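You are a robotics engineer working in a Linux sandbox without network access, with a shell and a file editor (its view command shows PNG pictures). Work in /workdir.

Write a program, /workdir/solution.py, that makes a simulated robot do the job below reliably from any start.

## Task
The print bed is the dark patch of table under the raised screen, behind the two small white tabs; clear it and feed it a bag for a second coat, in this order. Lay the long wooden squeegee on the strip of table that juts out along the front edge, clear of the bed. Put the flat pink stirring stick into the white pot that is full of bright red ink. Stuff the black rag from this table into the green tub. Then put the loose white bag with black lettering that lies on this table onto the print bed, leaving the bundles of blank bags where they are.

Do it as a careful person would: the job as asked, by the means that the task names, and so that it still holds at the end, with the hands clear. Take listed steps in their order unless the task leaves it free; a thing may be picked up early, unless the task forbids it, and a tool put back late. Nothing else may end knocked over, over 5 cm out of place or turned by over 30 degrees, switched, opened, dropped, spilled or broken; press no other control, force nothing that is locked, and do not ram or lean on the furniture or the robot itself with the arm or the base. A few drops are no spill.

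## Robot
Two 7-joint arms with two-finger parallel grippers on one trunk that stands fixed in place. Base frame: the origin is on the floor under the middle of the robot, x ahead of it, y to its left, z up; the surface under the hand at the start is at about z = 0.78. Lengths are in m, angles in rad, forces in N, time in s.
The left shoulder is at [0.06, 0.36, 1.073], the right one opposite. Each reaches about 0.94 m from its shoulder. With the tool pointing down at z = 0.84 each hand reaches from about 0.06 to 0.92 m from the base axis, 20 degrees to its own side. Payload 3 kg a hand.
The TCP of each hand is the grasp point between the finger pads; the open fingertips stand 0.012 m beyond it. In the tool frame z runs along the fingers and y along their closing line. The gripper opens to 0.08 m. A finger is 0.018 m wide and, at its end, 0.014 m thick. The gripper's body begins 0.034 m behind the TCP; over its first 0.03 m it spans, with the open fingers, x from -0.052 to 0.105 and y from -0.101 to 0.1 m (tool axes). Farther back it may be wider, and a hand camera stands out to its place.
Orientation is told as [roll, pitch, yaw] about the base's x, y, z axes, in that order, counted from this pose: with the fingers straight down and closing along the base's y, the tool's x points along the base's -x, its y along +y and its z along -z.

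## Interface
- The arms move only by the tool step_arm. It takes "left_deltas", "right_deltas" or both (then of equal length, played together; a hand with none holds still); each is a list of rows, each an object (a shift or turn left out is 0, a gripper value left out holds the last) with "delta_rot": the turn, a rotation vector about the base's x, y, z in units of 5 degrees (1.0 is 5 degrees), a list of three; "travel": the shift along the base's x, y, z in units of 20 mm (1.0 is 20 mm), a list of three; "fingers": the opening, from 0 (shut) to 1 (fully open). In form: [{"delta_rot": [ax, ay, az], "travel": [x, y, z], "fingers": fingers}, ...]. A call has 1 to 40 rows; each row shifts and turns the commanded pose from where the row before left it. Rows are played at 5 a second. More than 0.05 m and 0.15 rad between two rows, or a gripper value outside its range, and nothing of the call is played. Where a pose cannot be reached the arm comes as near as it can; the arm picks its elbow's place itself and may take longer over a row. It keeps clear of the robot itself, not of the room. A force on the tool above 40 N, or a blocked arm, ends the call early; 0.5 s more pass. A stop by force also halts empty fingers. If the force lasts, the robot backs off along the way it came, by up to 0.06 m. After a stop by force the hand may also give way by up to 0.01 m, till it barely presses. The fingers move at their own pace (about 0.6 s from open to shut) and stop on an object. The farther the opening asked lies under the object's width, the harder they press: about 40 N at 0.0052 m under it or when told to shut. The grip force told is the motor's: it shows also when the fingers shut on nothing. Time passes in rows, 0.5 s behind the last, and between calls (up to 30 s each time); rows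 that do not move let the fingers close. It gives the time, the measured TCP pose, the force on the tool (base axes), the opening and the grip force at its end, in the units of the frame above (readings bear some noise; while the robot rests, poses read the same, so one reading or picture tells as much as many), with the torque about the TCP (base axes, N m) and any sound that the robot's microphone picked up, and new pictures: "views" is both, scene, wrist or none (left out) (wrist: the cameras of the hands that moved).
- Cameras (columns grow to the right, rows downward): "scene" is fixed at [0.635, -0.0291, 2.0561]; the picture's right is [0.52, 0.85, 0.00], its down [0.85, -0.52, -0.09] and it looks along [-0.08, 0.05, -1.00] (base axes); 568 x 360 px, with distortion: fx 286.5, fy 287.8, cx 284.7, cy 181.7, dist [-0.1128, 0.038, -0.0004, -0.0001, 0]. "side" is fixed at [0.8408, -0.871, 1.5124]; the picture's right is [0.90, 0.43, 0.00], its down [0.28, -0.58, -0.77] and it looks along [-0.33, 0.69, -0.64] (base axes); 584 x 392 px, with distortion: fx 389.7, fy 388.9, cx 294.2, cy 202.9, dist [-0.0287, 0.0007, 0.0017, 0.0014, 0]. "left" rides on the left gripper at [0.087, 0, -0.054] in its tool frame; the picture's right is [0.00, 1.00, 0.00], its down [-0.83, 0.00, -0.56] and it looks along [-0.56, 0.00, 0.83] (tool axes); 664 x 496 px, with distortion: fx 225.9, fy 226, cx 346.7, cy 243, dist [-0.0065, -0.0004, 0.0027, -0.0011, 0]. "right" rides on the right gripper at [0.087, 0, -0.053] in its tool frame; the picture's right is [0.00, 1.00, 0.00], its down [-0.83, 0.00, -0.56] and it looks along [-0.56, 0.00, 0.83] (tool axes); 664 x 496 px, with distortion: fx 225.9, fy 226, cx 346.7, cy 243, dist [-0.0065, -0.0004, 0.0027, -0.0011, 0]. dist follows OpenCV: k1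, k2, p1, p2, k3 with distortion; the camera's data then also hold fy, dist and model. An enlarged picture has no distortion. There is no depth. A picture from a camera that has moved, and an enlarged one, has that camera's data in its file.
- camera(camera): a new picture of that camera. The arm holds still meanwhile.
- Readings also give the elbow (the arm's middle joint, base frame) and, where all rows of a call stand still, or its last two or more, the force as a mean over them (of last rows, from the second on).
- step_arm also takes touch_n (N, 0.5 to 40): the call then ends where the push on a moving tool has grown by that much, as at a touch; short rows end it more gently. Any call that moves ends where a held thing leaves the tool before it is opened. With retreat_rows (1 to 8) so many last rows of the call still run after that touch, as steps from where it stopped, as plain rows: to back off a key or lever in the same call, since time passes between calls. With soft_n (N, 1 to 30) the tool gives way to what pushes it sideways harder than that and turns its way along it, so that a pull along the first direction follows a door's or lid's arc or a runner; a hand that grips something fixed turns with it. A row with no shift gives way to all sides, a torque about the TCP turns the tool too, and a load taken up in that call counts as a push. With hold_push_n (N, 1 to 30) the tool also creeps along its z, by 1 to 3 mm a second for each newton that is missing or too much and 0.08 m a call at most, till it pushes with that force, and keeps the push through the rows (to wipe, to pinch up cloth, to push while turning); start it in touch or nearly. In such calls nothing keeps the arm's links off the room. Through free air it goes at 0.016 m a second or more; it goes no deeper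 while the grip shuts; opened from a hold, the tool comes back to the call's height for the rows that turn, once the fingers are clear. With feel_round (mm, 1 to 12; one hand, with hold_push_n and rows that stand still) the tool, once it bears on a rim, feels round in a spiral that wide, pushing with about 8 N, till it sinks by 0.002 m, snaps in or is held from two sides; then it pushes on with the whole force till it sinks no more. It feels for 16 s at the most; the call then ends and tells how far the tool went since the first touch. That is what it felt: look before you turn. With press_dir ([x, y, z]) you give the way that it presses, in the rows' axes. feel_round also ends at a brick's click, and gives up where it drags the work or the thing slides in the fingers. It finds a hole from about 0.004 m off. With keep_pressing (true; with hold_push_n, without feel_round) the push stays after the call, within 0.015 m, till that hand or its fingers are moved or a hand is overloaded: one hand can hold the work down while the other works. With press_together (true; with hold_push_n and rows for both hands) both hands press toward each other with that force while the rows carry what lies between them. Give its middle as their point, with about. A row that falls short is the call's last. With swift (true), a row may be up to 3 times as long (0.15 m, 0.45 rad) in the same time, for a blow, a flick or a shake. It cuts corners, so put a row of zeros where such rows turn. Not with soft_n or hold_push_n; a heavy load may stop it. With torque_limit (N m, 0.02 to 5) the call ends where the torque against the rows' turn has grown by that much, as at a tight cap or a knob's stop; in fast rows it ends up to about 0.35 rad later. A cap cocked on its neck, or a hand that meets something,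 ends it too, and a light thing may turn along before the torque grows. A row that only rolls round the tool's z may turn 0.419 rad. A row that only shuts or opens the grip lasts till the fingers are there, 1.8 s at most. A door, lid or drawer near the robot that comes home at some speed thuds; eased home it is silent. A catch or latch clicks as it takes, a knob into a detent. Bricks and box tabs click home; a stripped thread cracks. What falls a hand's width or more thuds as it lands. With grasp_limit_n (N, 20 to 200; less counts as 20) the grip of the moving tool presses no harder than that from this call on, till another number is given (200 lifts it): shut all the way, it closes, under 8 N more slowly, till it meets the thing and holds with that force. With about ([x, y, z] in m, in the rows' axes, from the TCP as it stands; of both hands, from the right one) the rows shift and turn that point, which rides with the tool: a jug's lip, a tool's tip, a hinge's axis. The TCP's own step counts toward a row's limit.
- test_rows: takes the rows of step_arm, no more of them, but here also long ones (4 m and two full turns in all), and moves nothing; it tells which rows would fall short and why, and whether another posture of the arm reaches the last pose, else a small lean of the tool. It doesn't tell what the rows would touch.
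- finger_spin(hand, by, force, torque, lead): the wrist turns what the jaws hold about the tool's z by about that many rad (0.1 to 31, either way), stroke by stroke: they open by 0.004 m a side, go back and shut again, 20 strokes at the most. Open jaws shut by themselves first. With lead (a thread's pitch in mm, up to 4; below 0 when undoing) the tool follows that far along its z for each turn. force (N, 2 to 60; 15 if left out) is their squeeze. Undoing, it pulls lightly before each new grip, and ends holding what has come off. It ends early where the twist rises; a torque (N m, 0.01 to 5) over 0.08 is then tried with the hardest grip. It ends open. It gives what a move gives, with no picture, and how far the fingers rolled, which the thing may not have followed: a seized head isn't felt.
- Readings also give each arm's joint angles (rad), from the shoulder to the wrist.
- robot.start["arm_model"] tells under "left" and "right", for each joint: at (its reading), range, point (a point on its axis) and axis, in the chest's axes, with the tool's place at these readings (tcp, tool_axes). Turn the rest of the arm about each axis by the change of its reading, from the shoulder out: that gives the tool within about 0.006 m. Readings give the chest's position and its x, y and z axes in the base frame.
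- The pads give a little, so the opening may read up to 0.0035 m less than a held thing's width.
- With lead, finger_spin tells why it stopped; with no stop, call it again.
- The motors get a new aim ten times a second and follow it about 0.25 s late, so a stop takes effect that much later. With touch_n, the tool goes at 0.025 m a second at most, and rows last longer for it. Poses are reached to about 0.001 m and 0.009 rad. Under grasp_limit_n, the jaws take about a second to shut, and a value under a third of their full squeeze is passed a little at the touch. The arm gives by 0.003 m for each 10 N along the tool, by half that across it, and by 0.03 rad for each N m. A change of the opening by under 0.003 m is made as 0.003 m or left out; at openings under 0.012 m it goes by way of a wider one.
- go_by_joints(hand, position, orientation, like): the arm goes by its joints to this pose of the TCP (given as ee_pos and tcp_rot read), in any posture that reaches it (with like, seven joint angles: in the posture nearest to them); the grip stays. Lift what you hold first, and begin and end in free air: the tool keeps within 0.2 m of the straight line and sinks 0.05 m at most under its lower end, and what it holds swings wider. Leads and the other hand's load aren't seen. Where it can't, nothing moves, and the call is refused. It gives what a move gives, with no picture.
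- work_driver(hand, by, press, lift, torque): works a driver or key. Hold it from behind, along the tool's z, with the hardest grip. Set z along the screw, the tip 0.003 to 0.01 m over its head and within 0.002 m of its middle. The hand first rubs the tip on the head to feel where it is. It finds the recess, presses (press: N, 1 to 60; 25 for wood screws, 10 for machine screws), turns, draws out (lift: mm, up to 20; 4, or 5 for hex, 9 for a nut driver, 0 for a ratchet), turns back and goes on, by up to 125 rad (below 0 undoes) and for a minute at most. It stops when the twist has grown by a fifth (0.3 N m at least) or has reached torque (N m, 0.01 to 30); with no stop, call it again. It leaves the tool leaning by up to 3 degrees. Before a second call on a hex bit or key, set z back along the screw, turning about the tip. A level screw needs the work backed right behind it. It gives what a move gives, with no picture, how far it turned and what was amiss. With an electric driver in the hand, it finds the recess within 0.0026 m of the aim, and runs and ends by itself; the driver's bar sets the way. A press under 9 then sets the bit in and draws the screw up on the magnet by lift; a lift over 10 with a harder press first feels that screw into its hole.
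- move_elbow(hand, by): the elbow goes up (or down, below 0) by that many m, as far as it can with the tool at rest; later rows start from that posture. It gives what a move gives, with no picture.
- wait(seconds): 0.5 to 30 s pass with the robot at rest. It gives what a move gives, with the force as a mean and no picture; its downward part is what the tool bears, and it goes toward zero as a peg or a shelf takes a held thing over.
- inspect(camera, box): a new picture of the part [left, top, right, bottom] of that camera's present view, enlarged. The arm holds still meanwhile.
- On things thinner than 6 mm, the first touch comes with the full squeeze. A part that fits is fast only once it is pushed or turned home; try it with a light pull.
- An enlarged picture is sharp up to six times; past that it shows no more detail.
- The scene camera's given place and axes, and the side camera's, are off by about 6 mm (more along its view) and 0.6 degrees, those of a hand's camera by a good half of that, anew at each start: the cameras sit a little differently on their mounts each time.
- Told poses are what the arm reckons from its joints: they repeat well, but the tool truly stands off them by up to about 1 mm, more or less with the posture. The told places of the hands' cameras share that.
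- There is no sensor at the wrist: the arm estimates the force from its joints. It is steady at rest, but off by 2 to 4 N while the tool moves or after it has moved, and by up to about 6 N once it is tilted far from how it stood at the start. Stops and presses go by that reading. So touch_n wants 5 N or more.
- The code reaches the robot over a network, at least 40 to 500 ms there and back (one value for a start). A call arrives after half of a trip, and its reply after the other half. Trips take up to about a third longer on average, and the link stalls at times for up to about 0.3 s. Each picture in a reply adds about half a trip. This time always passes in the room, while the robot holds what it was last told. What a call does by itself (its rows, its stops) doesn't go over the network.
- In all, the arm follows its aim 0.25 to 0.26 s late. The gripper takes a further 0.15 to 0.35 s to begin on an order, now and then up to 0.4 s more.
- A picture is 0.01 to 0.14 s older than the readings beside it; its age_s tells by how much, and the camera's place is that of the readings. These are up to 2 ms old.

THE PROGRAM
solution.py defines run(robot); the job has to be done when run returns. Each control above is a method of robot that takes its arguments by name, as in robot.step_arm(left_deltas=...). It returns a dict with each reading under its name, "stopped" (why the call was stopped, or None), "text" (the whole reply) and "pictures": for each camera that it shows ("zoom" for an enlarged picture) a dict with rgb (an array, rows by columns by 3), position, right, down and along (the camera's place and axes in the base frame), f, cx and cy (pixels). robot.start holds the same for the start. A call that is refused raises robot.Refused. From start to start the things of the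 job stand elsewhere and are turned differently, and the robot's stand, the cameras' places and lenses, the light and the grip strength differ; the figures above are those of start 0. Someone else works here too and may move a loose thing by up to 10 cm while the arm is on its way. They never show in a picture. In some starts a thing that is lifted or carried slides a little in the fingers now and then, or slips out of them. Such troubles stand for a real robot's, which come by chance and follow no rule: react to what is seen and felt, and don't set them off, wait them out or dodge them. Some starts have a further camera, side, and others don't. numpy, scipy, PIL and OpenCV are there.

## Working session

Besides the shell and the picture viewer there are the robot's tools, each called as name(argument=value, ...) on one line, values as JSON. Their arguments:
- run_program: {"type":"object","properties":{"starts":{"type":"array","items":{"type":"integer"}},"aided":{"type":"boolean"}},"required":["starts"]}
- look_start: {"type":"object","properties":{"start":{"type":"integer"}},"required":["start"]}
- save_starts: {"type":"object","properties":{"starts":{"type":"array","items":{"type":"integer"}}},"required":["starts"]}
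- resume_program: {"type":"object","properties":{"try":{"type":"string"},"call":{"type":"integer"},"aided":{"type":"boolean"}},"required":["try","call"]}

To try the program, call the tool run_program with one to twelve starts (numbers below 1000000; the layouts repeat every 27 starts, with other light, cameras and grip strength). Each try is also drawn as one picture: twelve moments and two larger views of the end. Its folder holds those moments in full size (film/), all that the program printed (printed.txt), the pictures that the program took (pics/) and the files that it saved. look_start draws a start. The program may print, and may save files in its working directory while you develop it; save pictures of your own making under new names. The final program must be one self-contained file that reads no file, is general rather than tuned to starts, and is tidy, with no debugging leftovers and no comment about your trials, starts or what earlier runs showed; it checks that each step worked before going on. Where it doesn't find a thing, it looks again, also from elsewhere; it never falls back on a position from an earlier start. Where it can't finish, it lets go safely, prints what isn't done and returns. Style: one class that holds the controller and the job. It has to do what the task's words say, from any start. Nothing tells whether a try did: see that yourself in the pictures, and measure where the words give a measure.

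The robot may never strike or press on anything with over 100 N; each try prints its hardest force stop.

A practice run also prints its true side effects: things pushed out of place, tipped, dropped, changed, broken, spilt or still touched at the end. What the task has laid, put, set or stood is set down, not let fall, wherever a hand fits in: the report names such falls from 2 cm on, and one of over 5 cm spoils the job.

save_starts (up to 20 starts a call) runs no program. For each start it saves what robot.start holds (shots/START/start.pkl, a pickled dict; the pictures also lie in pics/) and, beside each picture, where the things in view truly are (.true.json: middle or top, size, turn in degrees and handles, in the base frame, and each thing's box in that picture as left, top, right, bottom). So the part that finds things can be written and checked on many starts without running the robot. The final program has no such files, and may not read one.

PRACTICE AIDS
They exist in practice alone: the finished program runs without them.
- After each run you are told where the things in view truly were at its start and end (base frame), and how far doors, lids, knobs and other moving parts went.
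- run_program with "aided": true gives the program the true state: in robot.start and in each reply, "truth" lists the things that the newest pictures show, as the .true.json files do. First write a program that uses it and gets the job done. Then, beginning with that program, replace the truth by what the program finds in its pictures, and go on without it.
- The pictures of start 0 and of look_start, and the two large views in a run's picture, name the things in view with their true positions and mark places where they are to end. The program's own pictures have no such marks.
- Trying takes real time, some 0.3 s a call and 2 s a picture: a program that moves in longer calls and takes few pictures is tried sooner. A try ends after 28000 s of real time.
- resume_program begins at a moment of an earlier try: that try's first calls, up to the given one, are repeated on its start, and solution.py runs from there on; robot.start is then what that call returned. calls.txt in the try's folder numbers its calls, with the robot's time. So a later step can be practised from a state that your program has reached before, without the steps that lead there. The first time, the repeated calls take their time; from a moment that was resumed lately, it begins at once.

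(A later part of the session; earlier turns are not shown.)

```bash
cd /workdir && cat dev/src/e_job.py && cat dev/shim.py && cat dev/common.py
```

```text
    # ------------------------------------------------------------------ taking things

    def choose(self, options, points, lift, detours=0):
        """The best of the (cost, hand, thing, grasp, release) options that the arm can carry out."""
        ranked = []
        resting = dict(self.at)
        for cost, hand, name, grasp, release in sorted(options, key=lambda option: option[0])[:24]:
            load = carried(relative(grasp, self.at.pop(name)), points)
            carry = self.route(hand, raised(grasp, lift), release, load, detours)
            self.at = dict(resting)
            if carry:
                ranked.append((cost + carry[0], hand, grasp, release, carry[1]))
        for _, hand, grasp, release, carry in sorted(ranked, key=lambda option: option[0])[:12]:
            self.make_way_for(hand)
            way = self.route(hand, self.pose(hand), self.lookout(hand, grasp))
            if way and self.rehearse(hand, [*way[1], grasp, raised(grasp, lift), *carry]):
                return hand, grasp, release
        return None

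    @staticmethod
    def lookout(hand, grasp):
        return drawn_in(hand, raised(grasp, 0.16))

    def approach(self, name, plan, opening, hover):
        """Brings a hand to just above a thing, planning anew whenever it is seen elsewhere."""
        for _ in range(5):
            chosen = plan()
            if chosen is None:
                raise Setback(f"no arm can take the {name} from where it lies")
            hand, grasp, release = chosen
            planned, upright = self.at[name], self.upright
            hold = relative(planned, grasp)
            self.travel(hand, self.lookout(hand, grasp), opening=opening)
            self.look_at(hand, name)
            distance, angle = gap(planned, self.at[name])
            if distance > 0.025 or angle > 0.15 or upright != self.upright:
                continue
            seen = self.at[name]
            if np.isinf(strain(hand, seen @ hold)):
                continue
            self.move(hand, raised(seen @ hold, hover), touch_n=None)
            self.look_at(hand, name)
            distance, angle = gap(seen, self.at[name])
            if distance < 0.012 and angle < 0.08 and upright == self.upright:
                return hand, self.at[name] @ hold, release
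            self.move(hand, self.lookout(hand, grasp))
        raise Setback(f"the {name} is not seen in the same place twice")

    def grasp_options(self, name, holds):
        """The (cost, hand, grasp) that are in reach and free, of (cost, hold) in a thing's frame."""
        costs = np.array([cost for cost, _ in holds])
        grasps = self.at[name] @ np.array([hold for _, hold in holds])
        options = []
        for hand in SIDE:
            room = self.room(hand, grasps, skip=[name])
            total = costs + 0.5 * strain(hand, grasps) + 20 * np.maximum(0.012 - room, 0)
            options += [(total[i], hand, grasps[i])
                        for i in np.flatnonzero(np.isfinite(total) & (room > 0.003))]
        return sorted(options, key=lambda option: option[0])

    # ------------------------------------------------------------------ the squeegee

    def squeegee_points(self, upright):
        length, thickness, height = SQUEEGEE
        along = spread(length / 2, 11)
        if upright:
            return np.vstack([grid(along, 0, 0), grid(along, spread(thickness / 2, 2), height)])
        return grid(along, spread(height / 2, 3), (0, thickness))

    def squeegee_is_laid(self):
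        outline = carried(relative(self.table, self.at["squeegee"]), self.squeegee_points(False))
        return not self.upright and within(STRIP, outline, -0.003).all()

    def squeegee_holds(self):
        """Across the handle; when it lies, one finger rests on the blade, against the wood."""
        holds = []
        for yaw, lean, along in product((0, PI), (0, 12, 24), (0, -0.025, 0.025)):
            if self.upright:
                hold = tool(along, 0, SQUEEGEE[2] - 0.016, yaw, lean * DEG)
            else:
                hold = shift(along, 0.008, 0.021) @ turn("x", -3 * DEG) @ tool(0, 0, 0, yaw, lean * DEG)
            holds.append((0.012 * lean + 14 * abs(along), hold))
        return holds

    def strip_places(self):
        """(cost, pose) for the squeegee on free parts of the strip; one that stands is tipped."""
        places = []
        blocks, middle = self.blocks(["squeegee"]), (STRIP[0] + STRIP[1]) / 2
        ends = STRIP[2] + SQUEEGEE[0] / 2 + 0.03, STRIP[3] - SQUEEGEE[0] / 2 - 0.03
        for across, along, yaw in product(spread(0.045, 3), np.arange(*ends, 0.04), spread(PI / 2, 2)):
            place = self.table @ frame(middle + across, along, yaw)
            room = clearance(carried(place, self.squeegee_points(False)), blocks).min()
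            if room < 0.02:
                continue
            cost = 3 * abs(across) + 8 * max(0.06 - room, 0)
            if self.upright:
                tipped = place @ shift(y=-0.028) @ turn("x", -35 * DEG)
                places += [(cost, tipped), (cost, tipped @ turn("z", PI))]
            else:
                places.append((cost, place))
        return places

    def relay_places(self, hand):
        """(cost, pose) for the squeegee on the bed, within easy reach of the other hand."""
        other = next(other for other in SIDE if other != hand)
        blocks, places = self.blocks(["squeegee"]), []
        for x, y, yaw in grid((-0.2, -0.14, -0.08), spread(0.2, 9), np.arange(0, 2 * PI, PI / 6)):
            place = self.table @ frame(x, y, yaw)
            distance = np.linalg.norm((place[:3, 3] - SHOULDER[other])[:2])
            room = clearance(carried(place, self.squeegee_points(False)), blocks).min()
            if distance < 0.75 and room > 0.02:
                places.append((4 * max(distance - 0.65, 0) + 8 * max(0.06 - room, 0), place))
        return places

    def plan_squeegee(self):
        """Straight to the strip if one arm can do that, else nearer to the other arm."""
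        grasps = self.grasp_options("squeegee", self.squeegee_holds())
        points, strip = self.squeegee_points(self.upright), self.strip_places()
        for relay in (False, True):
            options = []
            for hand in SIDE:
                places = self.relay_places(hand) if relay else strip
                for cost, _, grasp in [g for g in grasps if g[1] == hand][:6] if places else ():
                    releases = np.array([place for _, place in places])
                    releases = raised(releases @ relative(self.at["squeegee"], grasp), 0.03)
                    resting = self.at.pop("squeegee")
                    room = self.room(hand, raised(releases, -0.03))
                    self.at["squeegee"] = resting
                    moved = to_polar(hand, releases) - to_polar(hand, grasp)
                    total = (cost + np.array([cost for cost, _ in places])
                             + 0.5 * np.maximum(strain(hand, releases),
                                                strain(hand, raised(releases, -0.03)))
                             + 0.5 * np.linalg.norm(releases[:, :3, 3] - grasp[:3, 3], axis=1)
                             + 0.08 * np.abs(moved[:, 3] + moved[:, 1]))
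                    total[room < 0.01] = np.inf
                    options += [(total[i], hand, "squeegee", grasp, releases[i])
                                for i in np.argsort(total)[:16:2] if np.isfinite(total[i])]
            chosen = self.choose(options, points, 0.035, detours=30)
            if chosen:
                return chosen
        return None

    def lay_squeegee(self):
        if "squeegee" not in self.at:
            self.seek("squeegee")
        if self.squeegee_is_laid():
            return True
        hand, grasp, release = self.approach("squeegee", self.plan_squeegee, 0.08, 0.055)
        upright = self.upright
        self.move(hand, raised(grasp, 0.035 if upright else 0.025))
        if upright:
            if self.feel(hand, grasp) > 0.006:
                raise Setback("the fingers met something beside the squeegee")
        elif not 0.004 < self.feel(hand, raised(grasp, -0.008)) < 0.012:
            raise Setback("the finger did not come down on the squeegee's blade")
        widths = (0.016, 0.03) if upright else (0.05, 0.07)
        in_hand = self.take(hand, "squeegee", self.squeegee_points(upright), *widths)
        self.move(hand, raised(self.pose(hand), 0.035), step=0.012)
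        self.check_hold(hand, "squeegee", widths[0])
        self.travel(hand, release, detours=30)
        self.check_hold(hand, "squeegee", widths[0])
        self.feel(hand, raised(release, -0.045))
        self.check_hold(hand, "squeegee", widths[0])
        self.move(hand, raised(self.pose(hand), 0.001))
        left = self.pose(hand) @ in_hand
        self.fingers(hand, *np.linspace(self.width(hand), 0.08, 8)[1:], 0.08, 0.08)
        del self.holding[hand]
        tipped = left[2, 2] < 0.9
        if tipped:
            side = left[:2, 2] / np.linalg.norm(left[:2, 2])
            self.at["squeegee"] = frame(*(left[:2, 3] + 0.025 * side), np.arctan2(-side[0], side[1]),
                                        TABLE_Z)
        else:
            self.at["squeegee"] = frame(*left[:2, 3], yaw_of(left), TABLE_Z)
        self.upright = upright and not tipped
        back = self.pose(hand) @ shift(z=-0.05)
        self.move(hand, back, drawn_in(hand, raised(back, 0.12)), step=0.02)
        self.look_at(hand, "squeegee")
        return self.squeegee_is_laid()

    # ------------------------------------------------------------------ the stick

    @staticmethod
    def stick_points():
        return grid(spread(STICK[0] / 2, 6), spread(STICK[1] / 2, 2), STICK[2] / 2)

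    def dipped(self, bearing, end):
        """The stick's pose aslant in the pot with that end on the bottom."""
        tip = frame(*self.at["pot"][:2, 3], bearing, TABLE_Z) @ shift(0.016, 0, 0.005)
        return (tip @ turn("y", 68 * DEG) @ shift(-STICK[0] / 2, 0, -STICK[2] / 2)
                @ turn("z", 0 if end > 0 else PI))

    @staticmethod
    def above_pot(dipped_tool, bearing):
        """From the tool's pose with the stick dipped, that with its tip over the pot's middle."""
        return shift(-0.016 * np.cos(bearing), -0.016 * np.sin(bearing), POT[2] + 0.02) @ dipped_tool

    def dip_options(self, hand, in_hand):
        """(cost, bearing, the tool's pose above the pot) for the ways to dip a stick so held."""
        end = 1 if relative(in_hand, np.eye(4))[0, 3] < 0 else -1
        bearings = np.arange(0, 2 * PI, PI / 12)
        low = np.array([self.dipped(bearing, end) @ np.linalg.inv(in_hand) for bearing in bearings])
        high = np.array([self.above_pot(pose, bearing) for pose, bearing in zip(low, bearings)])
        room = self.room(hand, low, skip=["stick"])
        cost = 0.5 * np.max([strain(hand, poses) for poses in (low, high, low @ shift(z=-0.06))], 0)
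        cost += 10 * np.maximum(0.03 - room, 0)
        cost += 0.1 * (1 - np.cos(bearings - yaw_of(self.table)))
        outward = self.at["pot"][:2, 3] - SHOULDER[hand][:2]
        cost += 0.2 * (1 - np.cos(bearings - np.arctan2(outward[1], outward[0])))
        return [(cost[i], bearings[i], high[i]) for i in np.argsort(cost)
                if np.isfinite(cost[i]) and room[i] > 0.008]

    def plan_stick(self):
        """The fingers take one end and slant toward the other, so the stick can be stood on end."""
        holds = []
        for end, (yaw, lean) in product((0, PI), [(PI, lean) for lean in (0, 10, 20, 25, 30, 35)]
                                        + [(0, lean) for lean in (0, -8, -16)]):
            height = FINGERTIP * np.cos(lean * DEG) + 0.009 * abs(np.sin(lean * DEG)) + 0.001
            holds.append((0.02 * abs(30 - abs(lean)),
                          turn("z", end) @ tool(0.017 - STICK[0] / 2, 0, height, yaw, lean * DEG)))
        options = []
        for cost, hand, grasp in self.grasp_options("stick", holds):
            options += [(cost + more, hand, "stick", grasp, above) for more, _, above
                        in self.dip_options(hand, relative(grasp, self.at["stick"]))[:6:2]]
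        return self.choose(options, self.stick_points(), 0.06)

    def pot_stick(self):
        if "stick" not in self.at:
            if self.stick_stands_in_pot():
                return True
            self.seek("stick")
        hand, grasp, _ = self.approach("stick", self.plan_stick, 0.055, 0.05)
        self.move(hand, raised(grasp, 0.015))
        if self.feel(hand, raised(grasp, -0.008)) > 0.013:
            raise Setback("the fingers met something beside the stick")
        self.move(hand, raised(self.pose(hand), 0.0007))
        in_hand = self.take(hand, "stick", self.stick_points(), 0.012, 0.034)
        self.move(hand, raised(self.pose(hand), 0.06), step=0.02)
        for _ in range(4):
            self.check_hold(hand, "stick", 0.008)
            for _, bearing, above in self.dip_options(hand, in_hand)[:8]:
                way = self.route(hand, self.pose(hand), above, self.holding[hand])
                if way and self.rehearse(hand, [*way[1], raised(above, -POT[2] - 0.02)]):
                    break
            else:
                raise Setback("the stick cannot be brought to the pot")
            self.move(hand, *way[1])
            self.check_hold(hand, "stick", 0.008)
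            pot = self.at["pot"]
            in_hand = self.look_past_stick(hand, in_hand)
            self.holding[hand] = carried(in_hand, self.stick_points())
            if gap(pot, self.at["pot"])[0] < 0.02:
                break
            self.move(hand, drawn_in(hand, raised(self.pose(hand), 0.03)))
        else:
            raise Setback("the pot is not seen in the same place twice")
        end = 1 if relative(in_hand, np.eye(4))[0, 3] < 0 else -1
        low = self.dipped(bearing, end) @ np.linalg.inv(in_hand)
        self.move(hand, self.above_pot(low, bearing))
        short = self.feel(hand, raised(low, -0.008), force=5.0)
        self.check_hold(hand, "stick", 0.008)
        if short > 0.04:
            self.move(hand, self.above_pot(low, bearing))
            raise Setback("the stick did not go into the pot")
        self.fingers(hand, *np.linspace(self.width(hand), 0.06, 4)[1:], 0.06)
        del self.holding[hand]
        self.move(hand, self.pose(hand) @ shift(z=-0.06), step=0.02)
        return self.stick_stands_in_pot(hand)

    # ------------------------------------------------------------------ the rag

    @staticmethod
    def rag_points():
        return grid(spread(0.06, 3), spread(0.06, 3), -0.055)

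    def stuff_options(self, hand):
        """(cost, pose) with the fingers in the tub's mouth, as deep as the hand lets them."""
        x, y = self.at["tub"][:2, 3]
        choices = grid(np.arange(0, 2 * PI, PI / 12), np.arange(0, 41, 8) * DEG)
        poses = np.array([tool(x, y, TABLE_Z + TUB[2], yaw, lean) for yaw, lean in choices])
        body = carried(poses, HAND_POINTS)
< truncated lines 282-299 >
...p in self.grasp_options("rag", holds)
                   for more, pose in stuffing[hand][:3]]
        return self.choose(options, self.rag_points(), 0.12)

    def over_tub(self, hand):
        """Brings the hand above the tub as it now stands; gives the pose inside it."""
        for _ in range(4):
            for _, inside in self.stuff_options(hand)[:8]:
                way = self.route(hand, self.pose(hand), raised(inside, 0.12), self.holding.get(hand))
                if way and self.rehearse(hand, [*way[1], inside]):
                    break
            else:
                raise Setback("the hand cannot be brought to the tub")
            self.move(hand, *way[1])
            tub = self.at["tub"]
            self.look_at(hand, "tub")
            if gap(tub, self.at["tub"])[0] < 0.02:
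                inside = shift(*(self.at["tub"] - tub)[:3, 3]) @ inside
                self.move(hand, raised(inside, 0.09))
                return inside
        raise Setback("the tub is not seen in the same place twice")

    def stuff_rag(self):
        if "rag" not in self.at:
            self.seek("rag")
        hand, grasp, _ = self.approach("rag", self.plan_rag, 0.08, 0.07)
        self.move(hand, raised(grasp, 0.025))
        self.feel(hand, raised(grasp, -0.01))
        self.fingers(hand, 0)
        self.take(hand, "rag", self.rag_points(), 0.0008, 0.03)
        self.move(hand, drawn_in(hand, raised(self.pose(hand), 0.12)), step=0.02)
        self.check_hold(hand, "rag", 0.0008)
        inside = self.over_tub(hand)
        self.check_hold(hand, "rag", 0.0008)
        self.feel(hand, inside, force=8.0)
        self.fingers(hand, 0.03, 0.05, 0.05)
        del self.holding[hand]
        self.move(hand, raised(self.pose(hand), 0.05), step=0.015)
        return self.rag_lies_in_tub(hand)

    # ------------------------------------------------------------------ the bag

    def bag_course(self):
        """Poses that take the bag to the bed, handle first, like a towed cart."""
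        x, y, yaw = *relative(self.table, self.at["bag"])[:2, 3], yaw_of(relative(self.table, self.at["bag"]))
        goal = PI / 2 if np.sin(yaw) > 0 else -PI / 2
        pivot = 0.13
        start = np.array([x + pivot * np.cos(yaw), y + pivot * np.sin(yaw), yaw])
        end = np.array([0, pivot * np.sin(goal), yaw + wrap(goal - yaw)])
        stops = [start, end]
        if np.hypot(x, y) > 0.25:
            line = yaw + wrap(np.arctan2(start[1] - end[1], start[0] - end[0]) - yaw)
            aim = np.clip(line, end[2] - 0.1, end[2] + 0.1)
            stops.insert(1, np.array([*start[:2], aim]))
        course = [start]
        for a, b in zip(stops, stops[1:]):
            count = int(np.linalg.norm((b - a) * (1, 1, 0.4)) / 0.015) + 1
            course += list(np.linspace(a, b, count + 1)[1:])
        return np.array([self.table @ frame(*stop) @ shift(-pivot) for stop in course])

    def plan_stroke(self):
        """The hand and the fingertips' way that take the bag farthest along its course."""
        course = self.bag_course()
        front = -BAG[0] / 2
        far = len(course) > 8
        spots = [(0.0, front + 0.018, 0.0)] if self.bag_rests_on_bundle() else []
        spots += [(0.6 * abs(y) + 0.15 * (x - front) if far else 0.3 * np.hypot(x, y), x, y)
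                  for x, y in product(front + np.array([0.04, 0.11, 0.32, 0.4]), spread(0.12, 5))]
        strokes = []
        for (cost, x, y), yaw in product(spots, np.arange(0, 2 * PI, PI / 2)):
            poses = course @ tool(x, y, FINGERTIP + 0.001, yaw)
            tips = carried(relative(self.table, poses[0]), FINGER_POINTS)
            if within(BUNDLE, tips, -0.004 if cost == 0 else -0.06).any():
                continue
            for hand in SIDE:
                tension = strain(hand, poses)
                free = np.isfinite(tension) & (self.room(hand, poses) > 0.003)
                count = len(free) if free.all() else np.argmin(free)
                if count > 1:
                    gain = 0.015 * count + 0.05 * free.all()
                    strokes.append((cost + 0.03 * abs(np.sin(yaw)) + 0.02 * tension[:count].max() - gain,
                                    hand, poses[:count]))
        for _, hand, poses in sorted(strokes, key=lambda stroke: stroke[0])[:10]:
            self.make_way_for(hand)
            way = self.route(hand, self.pose(hand), self.lookout(hand, poses[0]))
            if way and self.rehearse(hand, [*way[1], poses[0], *poses[1::4], poses[-1]]):
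                return hand, poses[0], poses
        return None

    def bag_rests_on_bundle(self):
        front = relative(self.table, self.at["bag"]) @ shift(0.1 - BAG[0] / 2)
        return within(BUNDLE, front[:3, 3], -0.03)

    def bag_offset(self):
        place = relative(self.table, self.at["bag"])
        return np.linalg.norm(place[:2, 3]), abs(wrap(2 * yaw_of(place) - PI)) / 2

    def feed_bag(self):
        """Draws the bag onto the bed under two fingertips, off the print, so that it stays flat."""
        if "bag" not in self.at:
            self.seek("bag")
        for _ in range(8):
            distance, angle = self.bag_offset()
            if distance < 0.01 and angle < 2 * DEG:
                return True
            hand, press, stroke = self.approach("bag", self.plan_stroke, 0.08, 0.16)
            self.move(hand, raised(press, 0.04))
            if self.feel(hand, raised(press, -0.008)) > 0.02:
                raise Setback("the fingertips did not come down on the bag")
            start = self.pose(hand)
            errors = np.linspace(1, 0, len(stroke))[:, None] * (start - stroke[0])[:3, 3]
            stops = [shift(*error[:2], start[2, 3] - pose[2, 3]) @ pose
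                     for pose, error in zip(stroke, errors)]
            self.play(hand, stops[1:], 0.02, 0.08, hold_push_n=4)
            self.at["bag"] = self.pose(hand) @ relative(start, self.at["bag"])
            self.at["bag"] = frame(*self.at["bag"][:2, 3], yaw_of(self.at["bag"]), TABLE_Z)
            self.move(hand, raised(self.pose(hand), 0.04), step=0.02)
            self.move(hand, self.lookout(hand, self.pose(hand)))
            self.look_at(hand, "bag")
        distance, angle = self.bag_offset()
        return distance < 0.025 and angle < 5 * DEG

    # ------------------------------------------------------------------ the job

    def persist(self, what, step):
        """Tries a step till it is seen to be done."""
        for _ in range(6):
            try:
                if step():
                    return True
            except Setback as setback:
                print(f"{what}: {setback}")
                try:
                    self.let_go()
                except Setback as second:
                    print(f"{what}: {second}")
                self.forget()
        return False

    def forget(self):
        pass

    def work(self):
        steps = [("finding the things", self.take_stock),
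                 ("laying the squeegee on the front strip", self.lay_squeegee),
                 ("putting the stick into the red ink", self.pot_stick),
                 ("stuffing the rag into the green tub", self.stuff_rag),
                 ("putting the bag onto the print bed", self.feed_bag)]
        while steps and self.persist(*steps[0]):
            print("Done:", steps.pop(0)[0])
        try:
            self.let_go()
        except Setback as setback:
            print(f"taking the hands clear: {setback}")
        for what, _ in steps:
            print("Not done:", what)


def run(robot):
    PrintBedJob(robot).work()

import json, time
NAMES={'squeegee':'long squeegee','stick':'pink ink stirrer','rag':'black rag','pot':'red ink pot','tub':'green tub','bag':'freshly printed carrier bag'}
class Shim(PrintBedJob):
    def __init__(s,robot):
        super().__init__(robot); s.log=[]; s.T={}; s.upd(); s.tt=time.time()
    def upd(s):
        for x in s.reading.get('truth',[]): s.T[x['name']]=x
    def call(s,control,**a):
        a={k:v for k,v in a.items() if v is not None}
        r=super().call(control,**a); s.upd()
        if r['stopped'] and 'as much as was asked' not in r['stopped']: print('   STOP',r['t'],r['stopped'][:110])
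        if control=='test_rows' and 'fall short' in r['text']: print('   TEST',r['text'][:150])
        return r
    def snap(s,cam,what,box=None):
        r=s.call('camera',camera=cam) if box is None else s.call('inspect',camera=cam,box=box)
        s.log.append(dict(cam=cam,what=what,truth=r['truth'],all=dict(s.T),reading={k:v for k,v in s.reading.items() if k.startswith(('left_','right_'))},prior={k:v.tolist() for k,v in s.at.items()},table=None if s.table is None else s.table.tolist()))
        json.dump(s.log,open('log.json','w'))
        return list(r['pictures'].values())[0]
    def true(s,name):
        x=s.T[NAMES[name]]
        if name=='bag':
            C=np.array(x['own_corners']); m=(C[1]+C[2])/2; u=(C[0]+C[3])/2-m; yaw=np.arctan2(u[1],u[0])
            s.at[name]=frame(m[0],m[1],yaw,TABLE_Z)@shift(BAG[0]/2)
        elif name=='rag': s.at[name]=frame(*x['centre'][:2],yaw_of(s.table),TABLE_Z)
        else:
            yaw=x['yaw']*DEG if name in('squeegee','stick') else 0
            if name=='squeegee':
                s.upright=x['tilt']<45
                if name in s.at and abs(wrap(yaw-yaw_of(s.at[name])))>PI/2: yaw+=PI
            s.at[name]=frame(*x['centre'][:2],yaw,TABLE_Z)
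    def overview(s,what):
        s.park()
        p=s.snap('scene',what)
        P=carried(s.table,grid((-0.55,0.3),(-0.6,0.45),0))-p['position']
        uv=np.stack([p['cx']+p['f']*(P@p['right'])/(P@p['along']),p['cy']+p['f']*(P@p['down'])/(P@p['along'])],1)
        s.snap('scene',what,[int(max(uv[:,0].min(),0)),int(max(uv[:,1].min(),0)),int(min(uv[:,0].max(),568)),int(min(uv[:,1].max(),360))])
        s.snap('left',what); s.snap('right',what)
    def take_stock(s):
        s.park()
        b=s.T['print bed']; s.table=frame(*b['top'][:2],(b['yaw']+90)*DEG,TABLE_Z)
        s.overview('stock')
        for n in NAMES: s.true(n)
        return True
    def seek(s,name):
        s.overview('seek '+name); s.true(name)
    def look_at(s,hand,name):
        old=s.at.get(name)
        s.snap(hand,name); s.true(name)
        d=gap(old,s.at[name]) if old is not None else (0,0)
        print('  look',s.reading['t'],hand,name,'moved %.3f %.0f'%(d[0],d[1]/DEG),np.round(s.reading[hand+'_joint angles'],1).tolist())
    def look_past_stick(s,hand,in_hand):
        s.look_at(hand,'pot')
        print('   stick in hand: believed',np.round((s.pose(hand)@in_hand@shift(z=.0035))[:3,3],3),'true',s.T[NAMES['stick']]['centre'],s.T[NAMES['stick']]['tilt'])
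        return in_hand
    def stick_stands_in_pot(s,hand=None):
        if hand is None: s.overview('stick in pot')
        else: s.snap(hand,'stick in pot')
        x=s.T[NAMES['stick']]; s.true('pot'); ok=x['tilt']>30 and np.linalg.norm(np.array(x['centre'][:2])-s.at['pot'][:2,3])<0.05
        if ok:
            d=np.array(x['centre'][:2])-s.at['pot'][:2,3]
            s.at['stick in pot']=frame(*s.at['pot'][:2,3],np.arctan2(d[1],d[0]),TABLE_Z)@shift(0.04)
        return ok
    def rag_lies_in_tub(s,hand):
        s.move(hand,drawn_in(hand,raised(s.pose(hand),0.12)),opening=0.08)
        s.snap(hand,'rag in tub'); x=s.T[NAMES['rag']]; print('   rag',x['centre'],x['top_z'])
        return x['top_z']<0.89 and np.linalg.norm(np.array(x['centre'][:2])-s.at['tub'][:2,3])<0.05
    def approach(s,name,plan,opening,hover):
        def p():
            t=time.time(); c=plan()
            if c: print('  plan',name,c[0],np.round(to_polar(c[0],c[1]),2),'->',np.round(to_polar(c[0],c[2] if c[2].ndim==2 else c[2][-1]),2),'%.1fs'%(time.time()-t))
            return c
        return super().approach(name,p,opening,hover)
    def take(s,hand,name,*a):
        if name in('stick','rag'): pass
        r=super().take(hand,name,*a); print('  took',name,s.width(hand),np.round(s.pose(hand)[2,3],4)); return r
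    def over_tub(s,hand):
        s.snap(hand,'rag held'); return super().over_tub(hand)
def run(robot):
    j=Shim(robot); j.work(); j.overview('end'); print('real %.0fs'%(time.time()-j.tt))
import pickle, json, numpy as np, cv2
def load(s):
    d=pickle.load(open(f'/workdir/shots/{s}/start.pkl','rb'))
    t=json.load(open(f'/workdir/shots/{s}/pics/000_scene.true.json'))['things']
    T={x['name']:x for x in t}
    for c in ['left','right','side']:
        try:
            for x in json.load(open(f'/workdir/shots/{s}/pics/000_{c}.true.json'))['things']:
                T.setdefault(x['name'],x)
        except FileNotFoundError: pass
    return d,T
def proj(p,P):
    P=np.asarray(P,float)-np.asarray(p['position'])
    x=P@np.asarray(p['right']);y=P@np.asarray(p['down']);z=P@np.asarray(p['along'])
    z=np.where(z>1e-3,z,np.nan)
    x=x/z;y=y/z
    k=p.get('dist')
    if k is not None:
        r2=x*x+y*y
        r=1+k[0]*r2+k[1]*r2*r2+k[4]*r2**3
        x,y=x*r+2*k[2]*x*y+k[3]*(r2+2*x*x), y*r+k[2]*(r2+2*y*y)+2*k[3]*x*y
    return np.stack([p['cx']+p['f']*x,p['cy']+p.get('fy',p['f'])*y],-1)
def ortho(p,z=0.78,x0=0.0,x1=1.3,y0=-1.3,y1=1.1,res=0.002):
    # image: up = +x, left = +y
    xs=np.arange(x1,x0,-res);ys=np.arange(y1,y0,-res)
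    X,Y=np.meshgrid(xs,ys,indexing='ij')
    uv=proj(p,np.stack([X,Y,np.full_like(X,z)],-1)).astype(np.float32)
    uv=np.nan_to_num(uv,nan=-1)
    return cv2.remap(np.ascontiguousarray(p['rgb']),uv[...,0],uv[...,1],cv2.INTER_CUBIC)
def save(n,im): cv2.imwrite(n,np.ascontiguousarray(im[...,::-1]))
def tframe(T):
    b=T['print bed']; a=np.radians(b['yaw']+90)
    R=np.array([[np.cos(a),-np.sin(a)],[np.sin(a),np.cos(a)]])
    return np.array(b['top'][:2]),R
def ortho_t(p,o,R,z=0.78,x0=-0.7,x1=0.5,y0=-1.25,y1=1.1,res=0.0015,interp=cv2.INTER_CUBIC):
    xs=np.arange(x1,x0,-res);ys=np.arange(y1,y0,-res)
    X,Y=np.meshgrid(xs,ys,indexing='ij')
    P=np.stack([X,Y],-1)@R.T+o
    uv=proj(p,np.concatenate([P,np.full(X.shape+(1,),z)],-1)).astype(np.float32)
    uv=np.nan_to_num(uv,nan=-1)
    h,w=p['rgb'].shape[:2]
    ok=(uv[...,0]>=0)&(uv[...,0]<w-1)&(uv[...,1]>=0)&(uv[...,1]<h-1)
    return cv2.remap(np.ascontiguousarray(p['rgb']),uv[...,0],uv[...,1],interp),ok
def ray(p,u,v):
    pts=np.array([[[u,v]]],float)
    K=np.array([[p['f'],0,p['cx']],[0,p.get('fy',p['f']),p['cy']],[0,0,1]])
    x,y=cv2.undistortPoints(pts,K,np.asarray(p.get('dist',np.zeros(5)),float))[0,0]
    return np.asarray(p['along'])+x*np.asarray(p['right'])+y*np.asarray(p['down'])
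def tri(obs):
    A=np.zeros((3,3));b=np.zeros(3)
    for p,u,v in obs:
        r=ray(p,u,v);r/=np.linalg.norm(r);M=np.eye(3)-np.outer(r,r);A+=M;b+=M@p['position']
    return np.linalg.solve(A,b)
def pk(run,n): return pickle.load(open(f'/workdir/runs/{run}/p_{n}.pkl','rb'))[0]
def pic(path):
    p=json.load(open(path.replace('.png','.json')))
    p={k:(np.array(v) if isinstance(v,list) else v) for k,v in p.items()}
    p['rgb']=cv2.imread(path)[...,::-1].copy(); return p
```

```bash
cd /workdir && cat > dev/build_aided.sh <<'E'
#!/bin/sh
cd /workdir && cat dev/src/a_head.py dev/src/c_motion.py dev/src/e_job.py dev/shim.py > solution.py && python -c "import ast;ast.parse(open('solution.py').read())"
E
chmod +x dev/build_aided.sh; sed -i 's/, touch_n=None)/)/' dev/src/e_job.py; dev/build_aided.sh; sed -n 275,302p dev/src/e_job.py
```

```text
    def stuff_options(self, hand):
        """(cost, pose) with the fingers in the tub's mouth, as deep as the hand lets them."""
        x, y = self.at["tub"][:2, 3]
        choices = grid(np.arange(0, 2 * PI, PI / 12), np.arange(0, 41, 8) * DEG)
        poses = np.array([tool(x, y, TABLE_Z + TUB[2], yaw, lean) for yaw, lean in choices])
        body = carried(poses, HAND_POINTS)
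        over_rim = np.hypot(body[..., 0] - x, body[..., 1] - y) < TUB[0] + 0.035
        depth = np.where(over_rim, body[..., 2], np.inf).min(1) - TABLE_Z - TUB[2] - 0.007
        poses[:, 2, 3] -= depth
        room = self.room(hand, poses, skip=["tub"])
        cost = 0.5 * np.maximum(strain(hand, poses), strain(hand, raised(poses, 0.12))) - 25 * depth
        cost += 0.05 * np.abs(to_polar(hand, poses)[:, 3])
        return [(cost[i], poses[i]) for i in np.argsort(cost)
                if np.isfinite(cost[i]) and room[i] > 0.004]

    def plan_rag(self):
        """The rag is pinched up in its middle, best so that its long side is gathered."""
        holds = [(0.3 * abs(np.cos(yaw)) + 0.01 * abs(lean) + 10 * np.hypot(x, y),
                  tool(x, y, FINGERTIP + 0.004, yaw, lean * DEG))
                 for yaw, lean, (x, y) in product(np.arange(0, 2 * PI, PI / 4), (0, 15, 28),
                                                  grid(spread(0.025, 3), spread(0.02, 3)))]
        stuffing = {hand: self.stuff_options(hand) for hand in SIDE}
        options = [(cost + more, hand, "rag", grasp, raised(pose, 0.12))
                   for cost, hand, grasp in self.grasp_options("rag", holds)
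                   for more, pose in stuffing[hand][:3]]
        return self.choose(options, self.rag_points(), 0.12)
```

run_program(starts=[0], aided=true)

```text
start 0: the program ran to its end; ended at 219 s after 109 calls; force stops 0; side effects: harm booked: smeared (wet bag, law press: 0.0 to 0.3156); picture: runs/010_start0/film.png
truly, at the start (base frame, m): long squeegee middle [0.552, -0.03, 0.822], turned -64.0 degrees; table front strip top [0.325, -0.545, 0.78], turned -90.0 degrees; pink ink stirrer middle [0.858, -0.181, 0.783], turned 2.0 degrees; red ink pot middle [0.319, -0.066, 0.828], turned -12.0 degrees; black rag middle [0.709, -0.282, 0.789], its own corners [[0.64, -0.334, 0.78], [0.773, -0.339, 0.78], [0.78, -0.218, 0.78], [0.628, -0.218, 0.784]], 72% lying open; green tub middle [0.449, -0.369, 0.835], turned -146.0 degrees; freshly printed carrier bag middle [0.713, 0.463, 0.812], its own corners [[0.742, 0.805, 0.819], [0.391, 0.38, 0.78], [0.681, 0.13, 0.78], [1.033, 0.545, 0.782]], 100% lying open; print bed top [0.742, -0.093, 0.78], turned -90.0 degrees; lid middle [0.727, -0.516, 1.008], turned 4.0 degrees
truly, at the end (base frame, m): long squeegee middle [0.272, -0.503, 0.79], turned -89.0 degrees; table front strip top [0.325, -0.545, 0.78], turned -90.0 degrees; pink ink stirrer middle [0.303, -0.075, 0.854], turned 29.0 degrees; red ink pot middle [0.319, -0.066, 0.828], turned -12.0 degrees; black rag middle [0.447, -0.361, 0.823], its own corners [[0.398, -0.352, 0.784], [0.414, -0.374, 0.785], [0.504, -0.357, 0.79], [0.478, -0.331, 0.784]], 19% lying open; green tub middle [0.449, -0.369, 0.835], turned -146.0 degrees; freshly printed carrier bag middle [0.741, -0.091, 0.782], its own corners [[0.537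, 0.186, 0.78], [0.55, -0.373, 0.78], [0.94, -0.368, 0.788], [0.937, 0.191, 0.78]], 100% lying open; print bed top [0.742, -0.093, 0.78], turned -90.0 degrees
truly, parts that move: right wing screw turns from 0 (shut) to 180 (open) degrees: -0 at the start, -0 to -0 on the way, -0 at the end; printing screen turns from 0 (shut) to 100 (open) degrees: 100 at the start, 100 to 100 on the way, 100 at the end
Done: finding the things
  plan squeegee right [ 0.59  0.59 -0.23 -2.49  0.19  0.09] -> [ 0.27 -0.55 -0.21 -1.87  0.22  0.6 ] 4.8s
  look 18.7 right squeegee moved 0.000 0 [0.3, 0.2, 0.2, 2.0, 0.2, 0.9, 1.5]
  look 21.3 right squeegee moved 0.000 0 [0.3, 0.4, 0.2, 2.1, 0.2, 0.7, 1.5]
  took squeegee 0.0241 0.847
  look 47.6 right squeegee moved 0.004 1 [-0.2, -0.2, -0.2, 2.5, -0.1, 1.5, 1.2]
Done: laying the squeegee on the front strip
  plan stick right [ 0.75  0.24 -0.28  2.15  0.02 -0.52] -> [ 0.35  0.92 -0.03  1.7  -0.17  0.64] 0.7s
  look 58.9 right stick moved 0.000 0 [0.3, 0.6, -0.1, 1.8, -0.2, 0.3, -2.7]
  look 60.7 right stick moved 0.000 0 [0.3, 0.8, -0.1, 1.7, -0.2, 0.1, -2.7]
  took stick 0.0178 0.7959
  look 77.0 right pot moved 0.000 0 [0.5, -0.2, 0.2, 2.3, 0.2, 1.7, -2.9]
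   stick in hand: believed [ 0.291 -0.082  0.978] true [0.292, -0.082, 0.977] 68
Done: putting the stick into the red ink
  plan rag right [ 0.65  0.12 -0.28  0.67  0.    0.  ] -> [ 0.39 -0.02 -0.09  0.02  0.    0.  ] 1.0s
  look 98.7 right rag moved 0.000 0 [0.3, 0.4, -0.2, 1.8, 0.1, 0.9, -1.5]
  look 100.3 right rag moved 0.000 0 [0.3, 0.6, -0.2, 1.8, 0.1, 0.8, -1.5]
  took rag 0.003 0.7943
  look 119.7 right tub moved 0.000 0 [0.2, -0.4, -0.2, 2.7, -0.1, 0.8, -0.7]
   rag [0.447, -0.361, 0.823] 0.867
Done: stuffing the rag into the green tub
  plan bag left [ 0.5  -0.18 -0.28 -1.3   0.    0.  ] -> [ 0.79 -0.51 -0.28 -0.34  0.    0.  ] 2.6s
  look 141.0 left bag moved 0.000 0 [0.6, 0.0, -0.4, 2.4, 0.0, 0.7, -2.1]
  look 143.3 left bag moved 0.000 0 [0.6, 0.0, -0.4, 2.4, 0.0, 0.7, -2.1]
  look 160.4 left bag moved 0.084 19 [0.6, 0.9, -0.3, 0.9, 0.2, 1.4, -1.2]
  plan bag right [ 0.77  0.45 -0.28  0.61  0.    0.  ] -> [ 0.68  0.04 -0.28  0.74  0.    0.  ] 4.6s
  look 172.6 right bag moved 0.000 0 [0.5, 0.9, -0.1, 1.1, 0.1, 1.2, -1.4]
  look 174.0 right bag moved 0.000 0 [0.5, 0.9, -0.1, 1.1, 0.1, 1.2, -1.4]
  look 191.2 right bag moved 0.015 4 [0.2, 0.5, -0.2, 1.6, 0.1, 1.1, -1.6]
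  plan bag right [ 0.73  0.43 -0.28  0.42  0.    0.  ] -> [ 0.75  0.43 -0.28  0.36  0.    0.  ] 0.5s
  look 195.0 right bag moved 0.000 0 [0.5, 0.7, -0.1, 1.4, 0.0, 1.1, -1.2]
  look 197.2 right bag moved 0.000 0 [0.5, 0.7, -0.1, 1.4, 0.0, 1.1, -1.2]
  look 209.0 right bag moved 0.001 0 [0.5, 0.7, -0.1, 1.2, 0.0, 1.2, -1.2]
Done: putting the bag onto the print bed
real 392s
```

View /workdir/runs/010_start0/film.png

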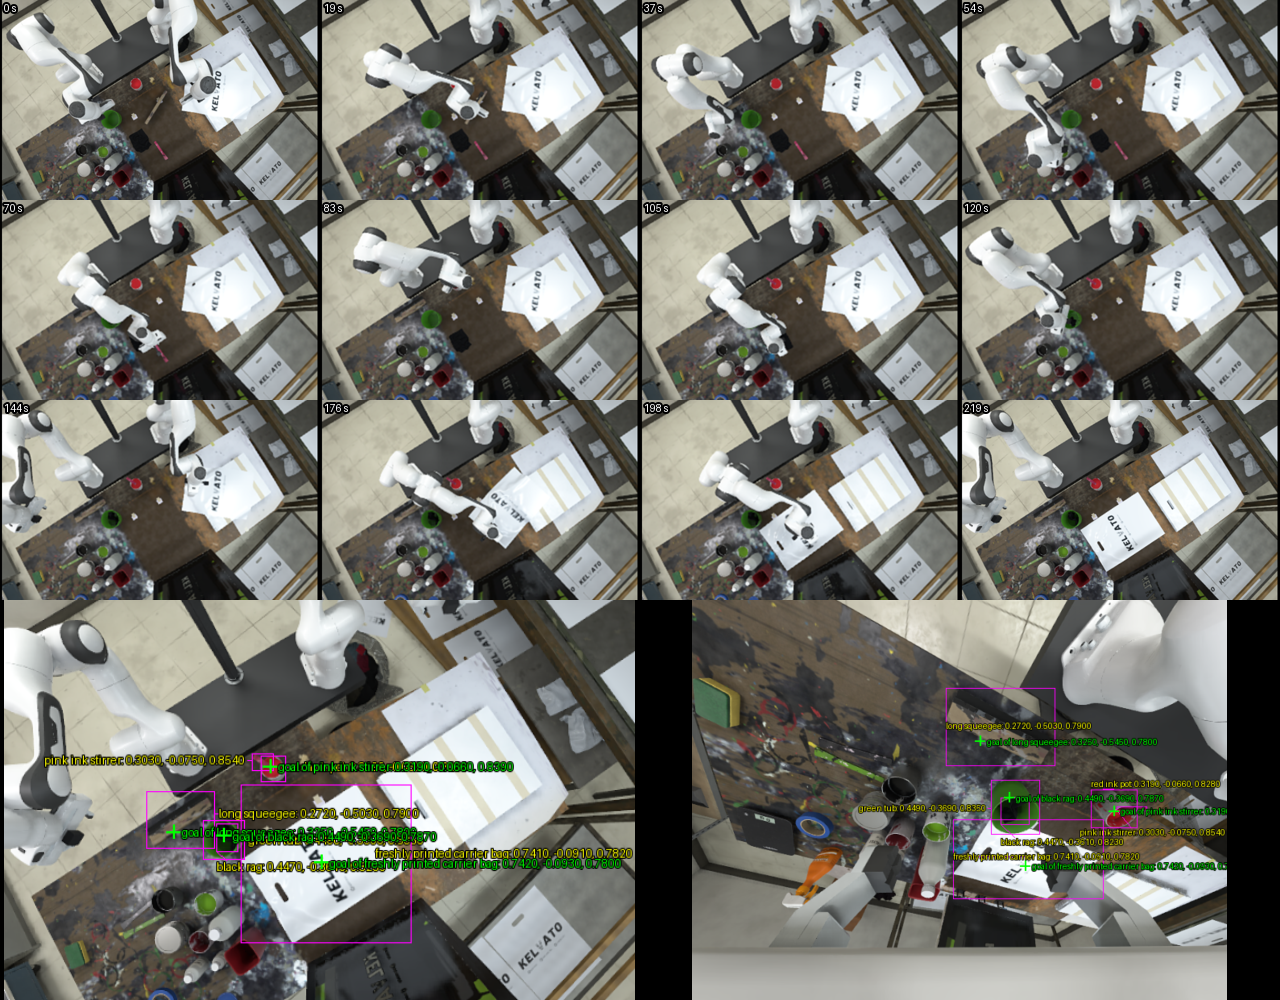

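```bash
cd /workdir && ls runs/010_start0 runs/010_start0/pics && tail -50 runs/010_start0/calls.txt | cut -c1-220; cat dev/e9.py 2>/dev/null | head -80; ls dev
```

```text
runs/010_start0:
calls.txt
film
film.png
log.json
pics
printed.txt
solution.py

runs/010_start0/pics:
000_left.json
000_left.png
000_right.json
000_right.png
000_scene.json
000_scene.png
000_side.json
000_side.png
004_scene.json
004_scene.png
005_zoom.json
005_zoom.png
006_left.json
006_left.png
007_right.json
007_right.png
011_right.json
011_right.png
013_right.json
013_right.png
028_right.json
028_right.png
033_right.json
033_right.png
036_right.json
036_right.png
048_right.json
048_right.png
057_right.json
057_right.png
061_right.json
061_right.png
063_right.json
063_right.png
072_right.json
072_right.png
076_right.json
076_right.png
083_right.json
083_right.png
088_left.json
088_left.png
090_left.json
090_left.png
099_left.json
099_left.png
104_right.json
104_right.png
106_right.json
106_right.png
115_right.json
115_right.png
118_right.json
118_right.png
120_right.json
120_right.png
129_right.json
129_right.png
132_scene.json
132_scene.png
133_zoom.json
133_zoom.png
134_left.json
134_left.png
135_right.json
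135_right.png
60 121.3 s step_arm
61 128.4 s step_arm
62 130.2 s step_arm
63 131.8 s step_arm
64 133.2 s step_arm
65 133.5 s camera
66 136.3 s step_arm
67 136.6 s test_rows
68 141.0 s step_arm
69 141.3 s camera
70 143.3 s step_arm
71 143.6 s camera
72 145.3 s step_arm
73 149.3 s step_arm
74 150.6 s step_arm
75 157.4 s step_arm
76 158.8 s step_arm
77 160.4 s step_arm
78 160.7 s camera
79 166.9 s step_arm
80 167.2 s test_rows
81 172.6 s step_arm
82 172.8 s camera
83 174.0 s step_arm
84 174.3 s camera
85 175.9 s step_arm
86 179.9 s step_arm
87 181.4 s step_arm
88 187.4 s step_arm
89 188.9 s step_arm
90 191.2 s step_arm
91 191.5 s camera
92 192.0 s test_rows
93 195.0 s step_arm
94 195.3 s camera
95 197.2 s step_arm
96 197.5 s camera
97 199.1 s step_arm
98 203.2 s step_arm
99 204.6 s step_arm
100 206.0 s step_arm
101 207.4 s step_arm
102 209.0 s step_arm
103 209.4 s camera
104 211.9 s step_arm
105 216.9 s step_arm
106 217.3 s camera
107 217.7 s inspect
108 218.2 s camera
109 218.6 s camera
base.py
build_aided.sh
common.py
e1.py
e2.py
e3.py
e4.py
e5.py
e6.py
e7.py
kin.py
mont.py
shim.py
src
t1.py
t2.py
t3.py
t4.py
t5.py
t6.py
t7.py
```

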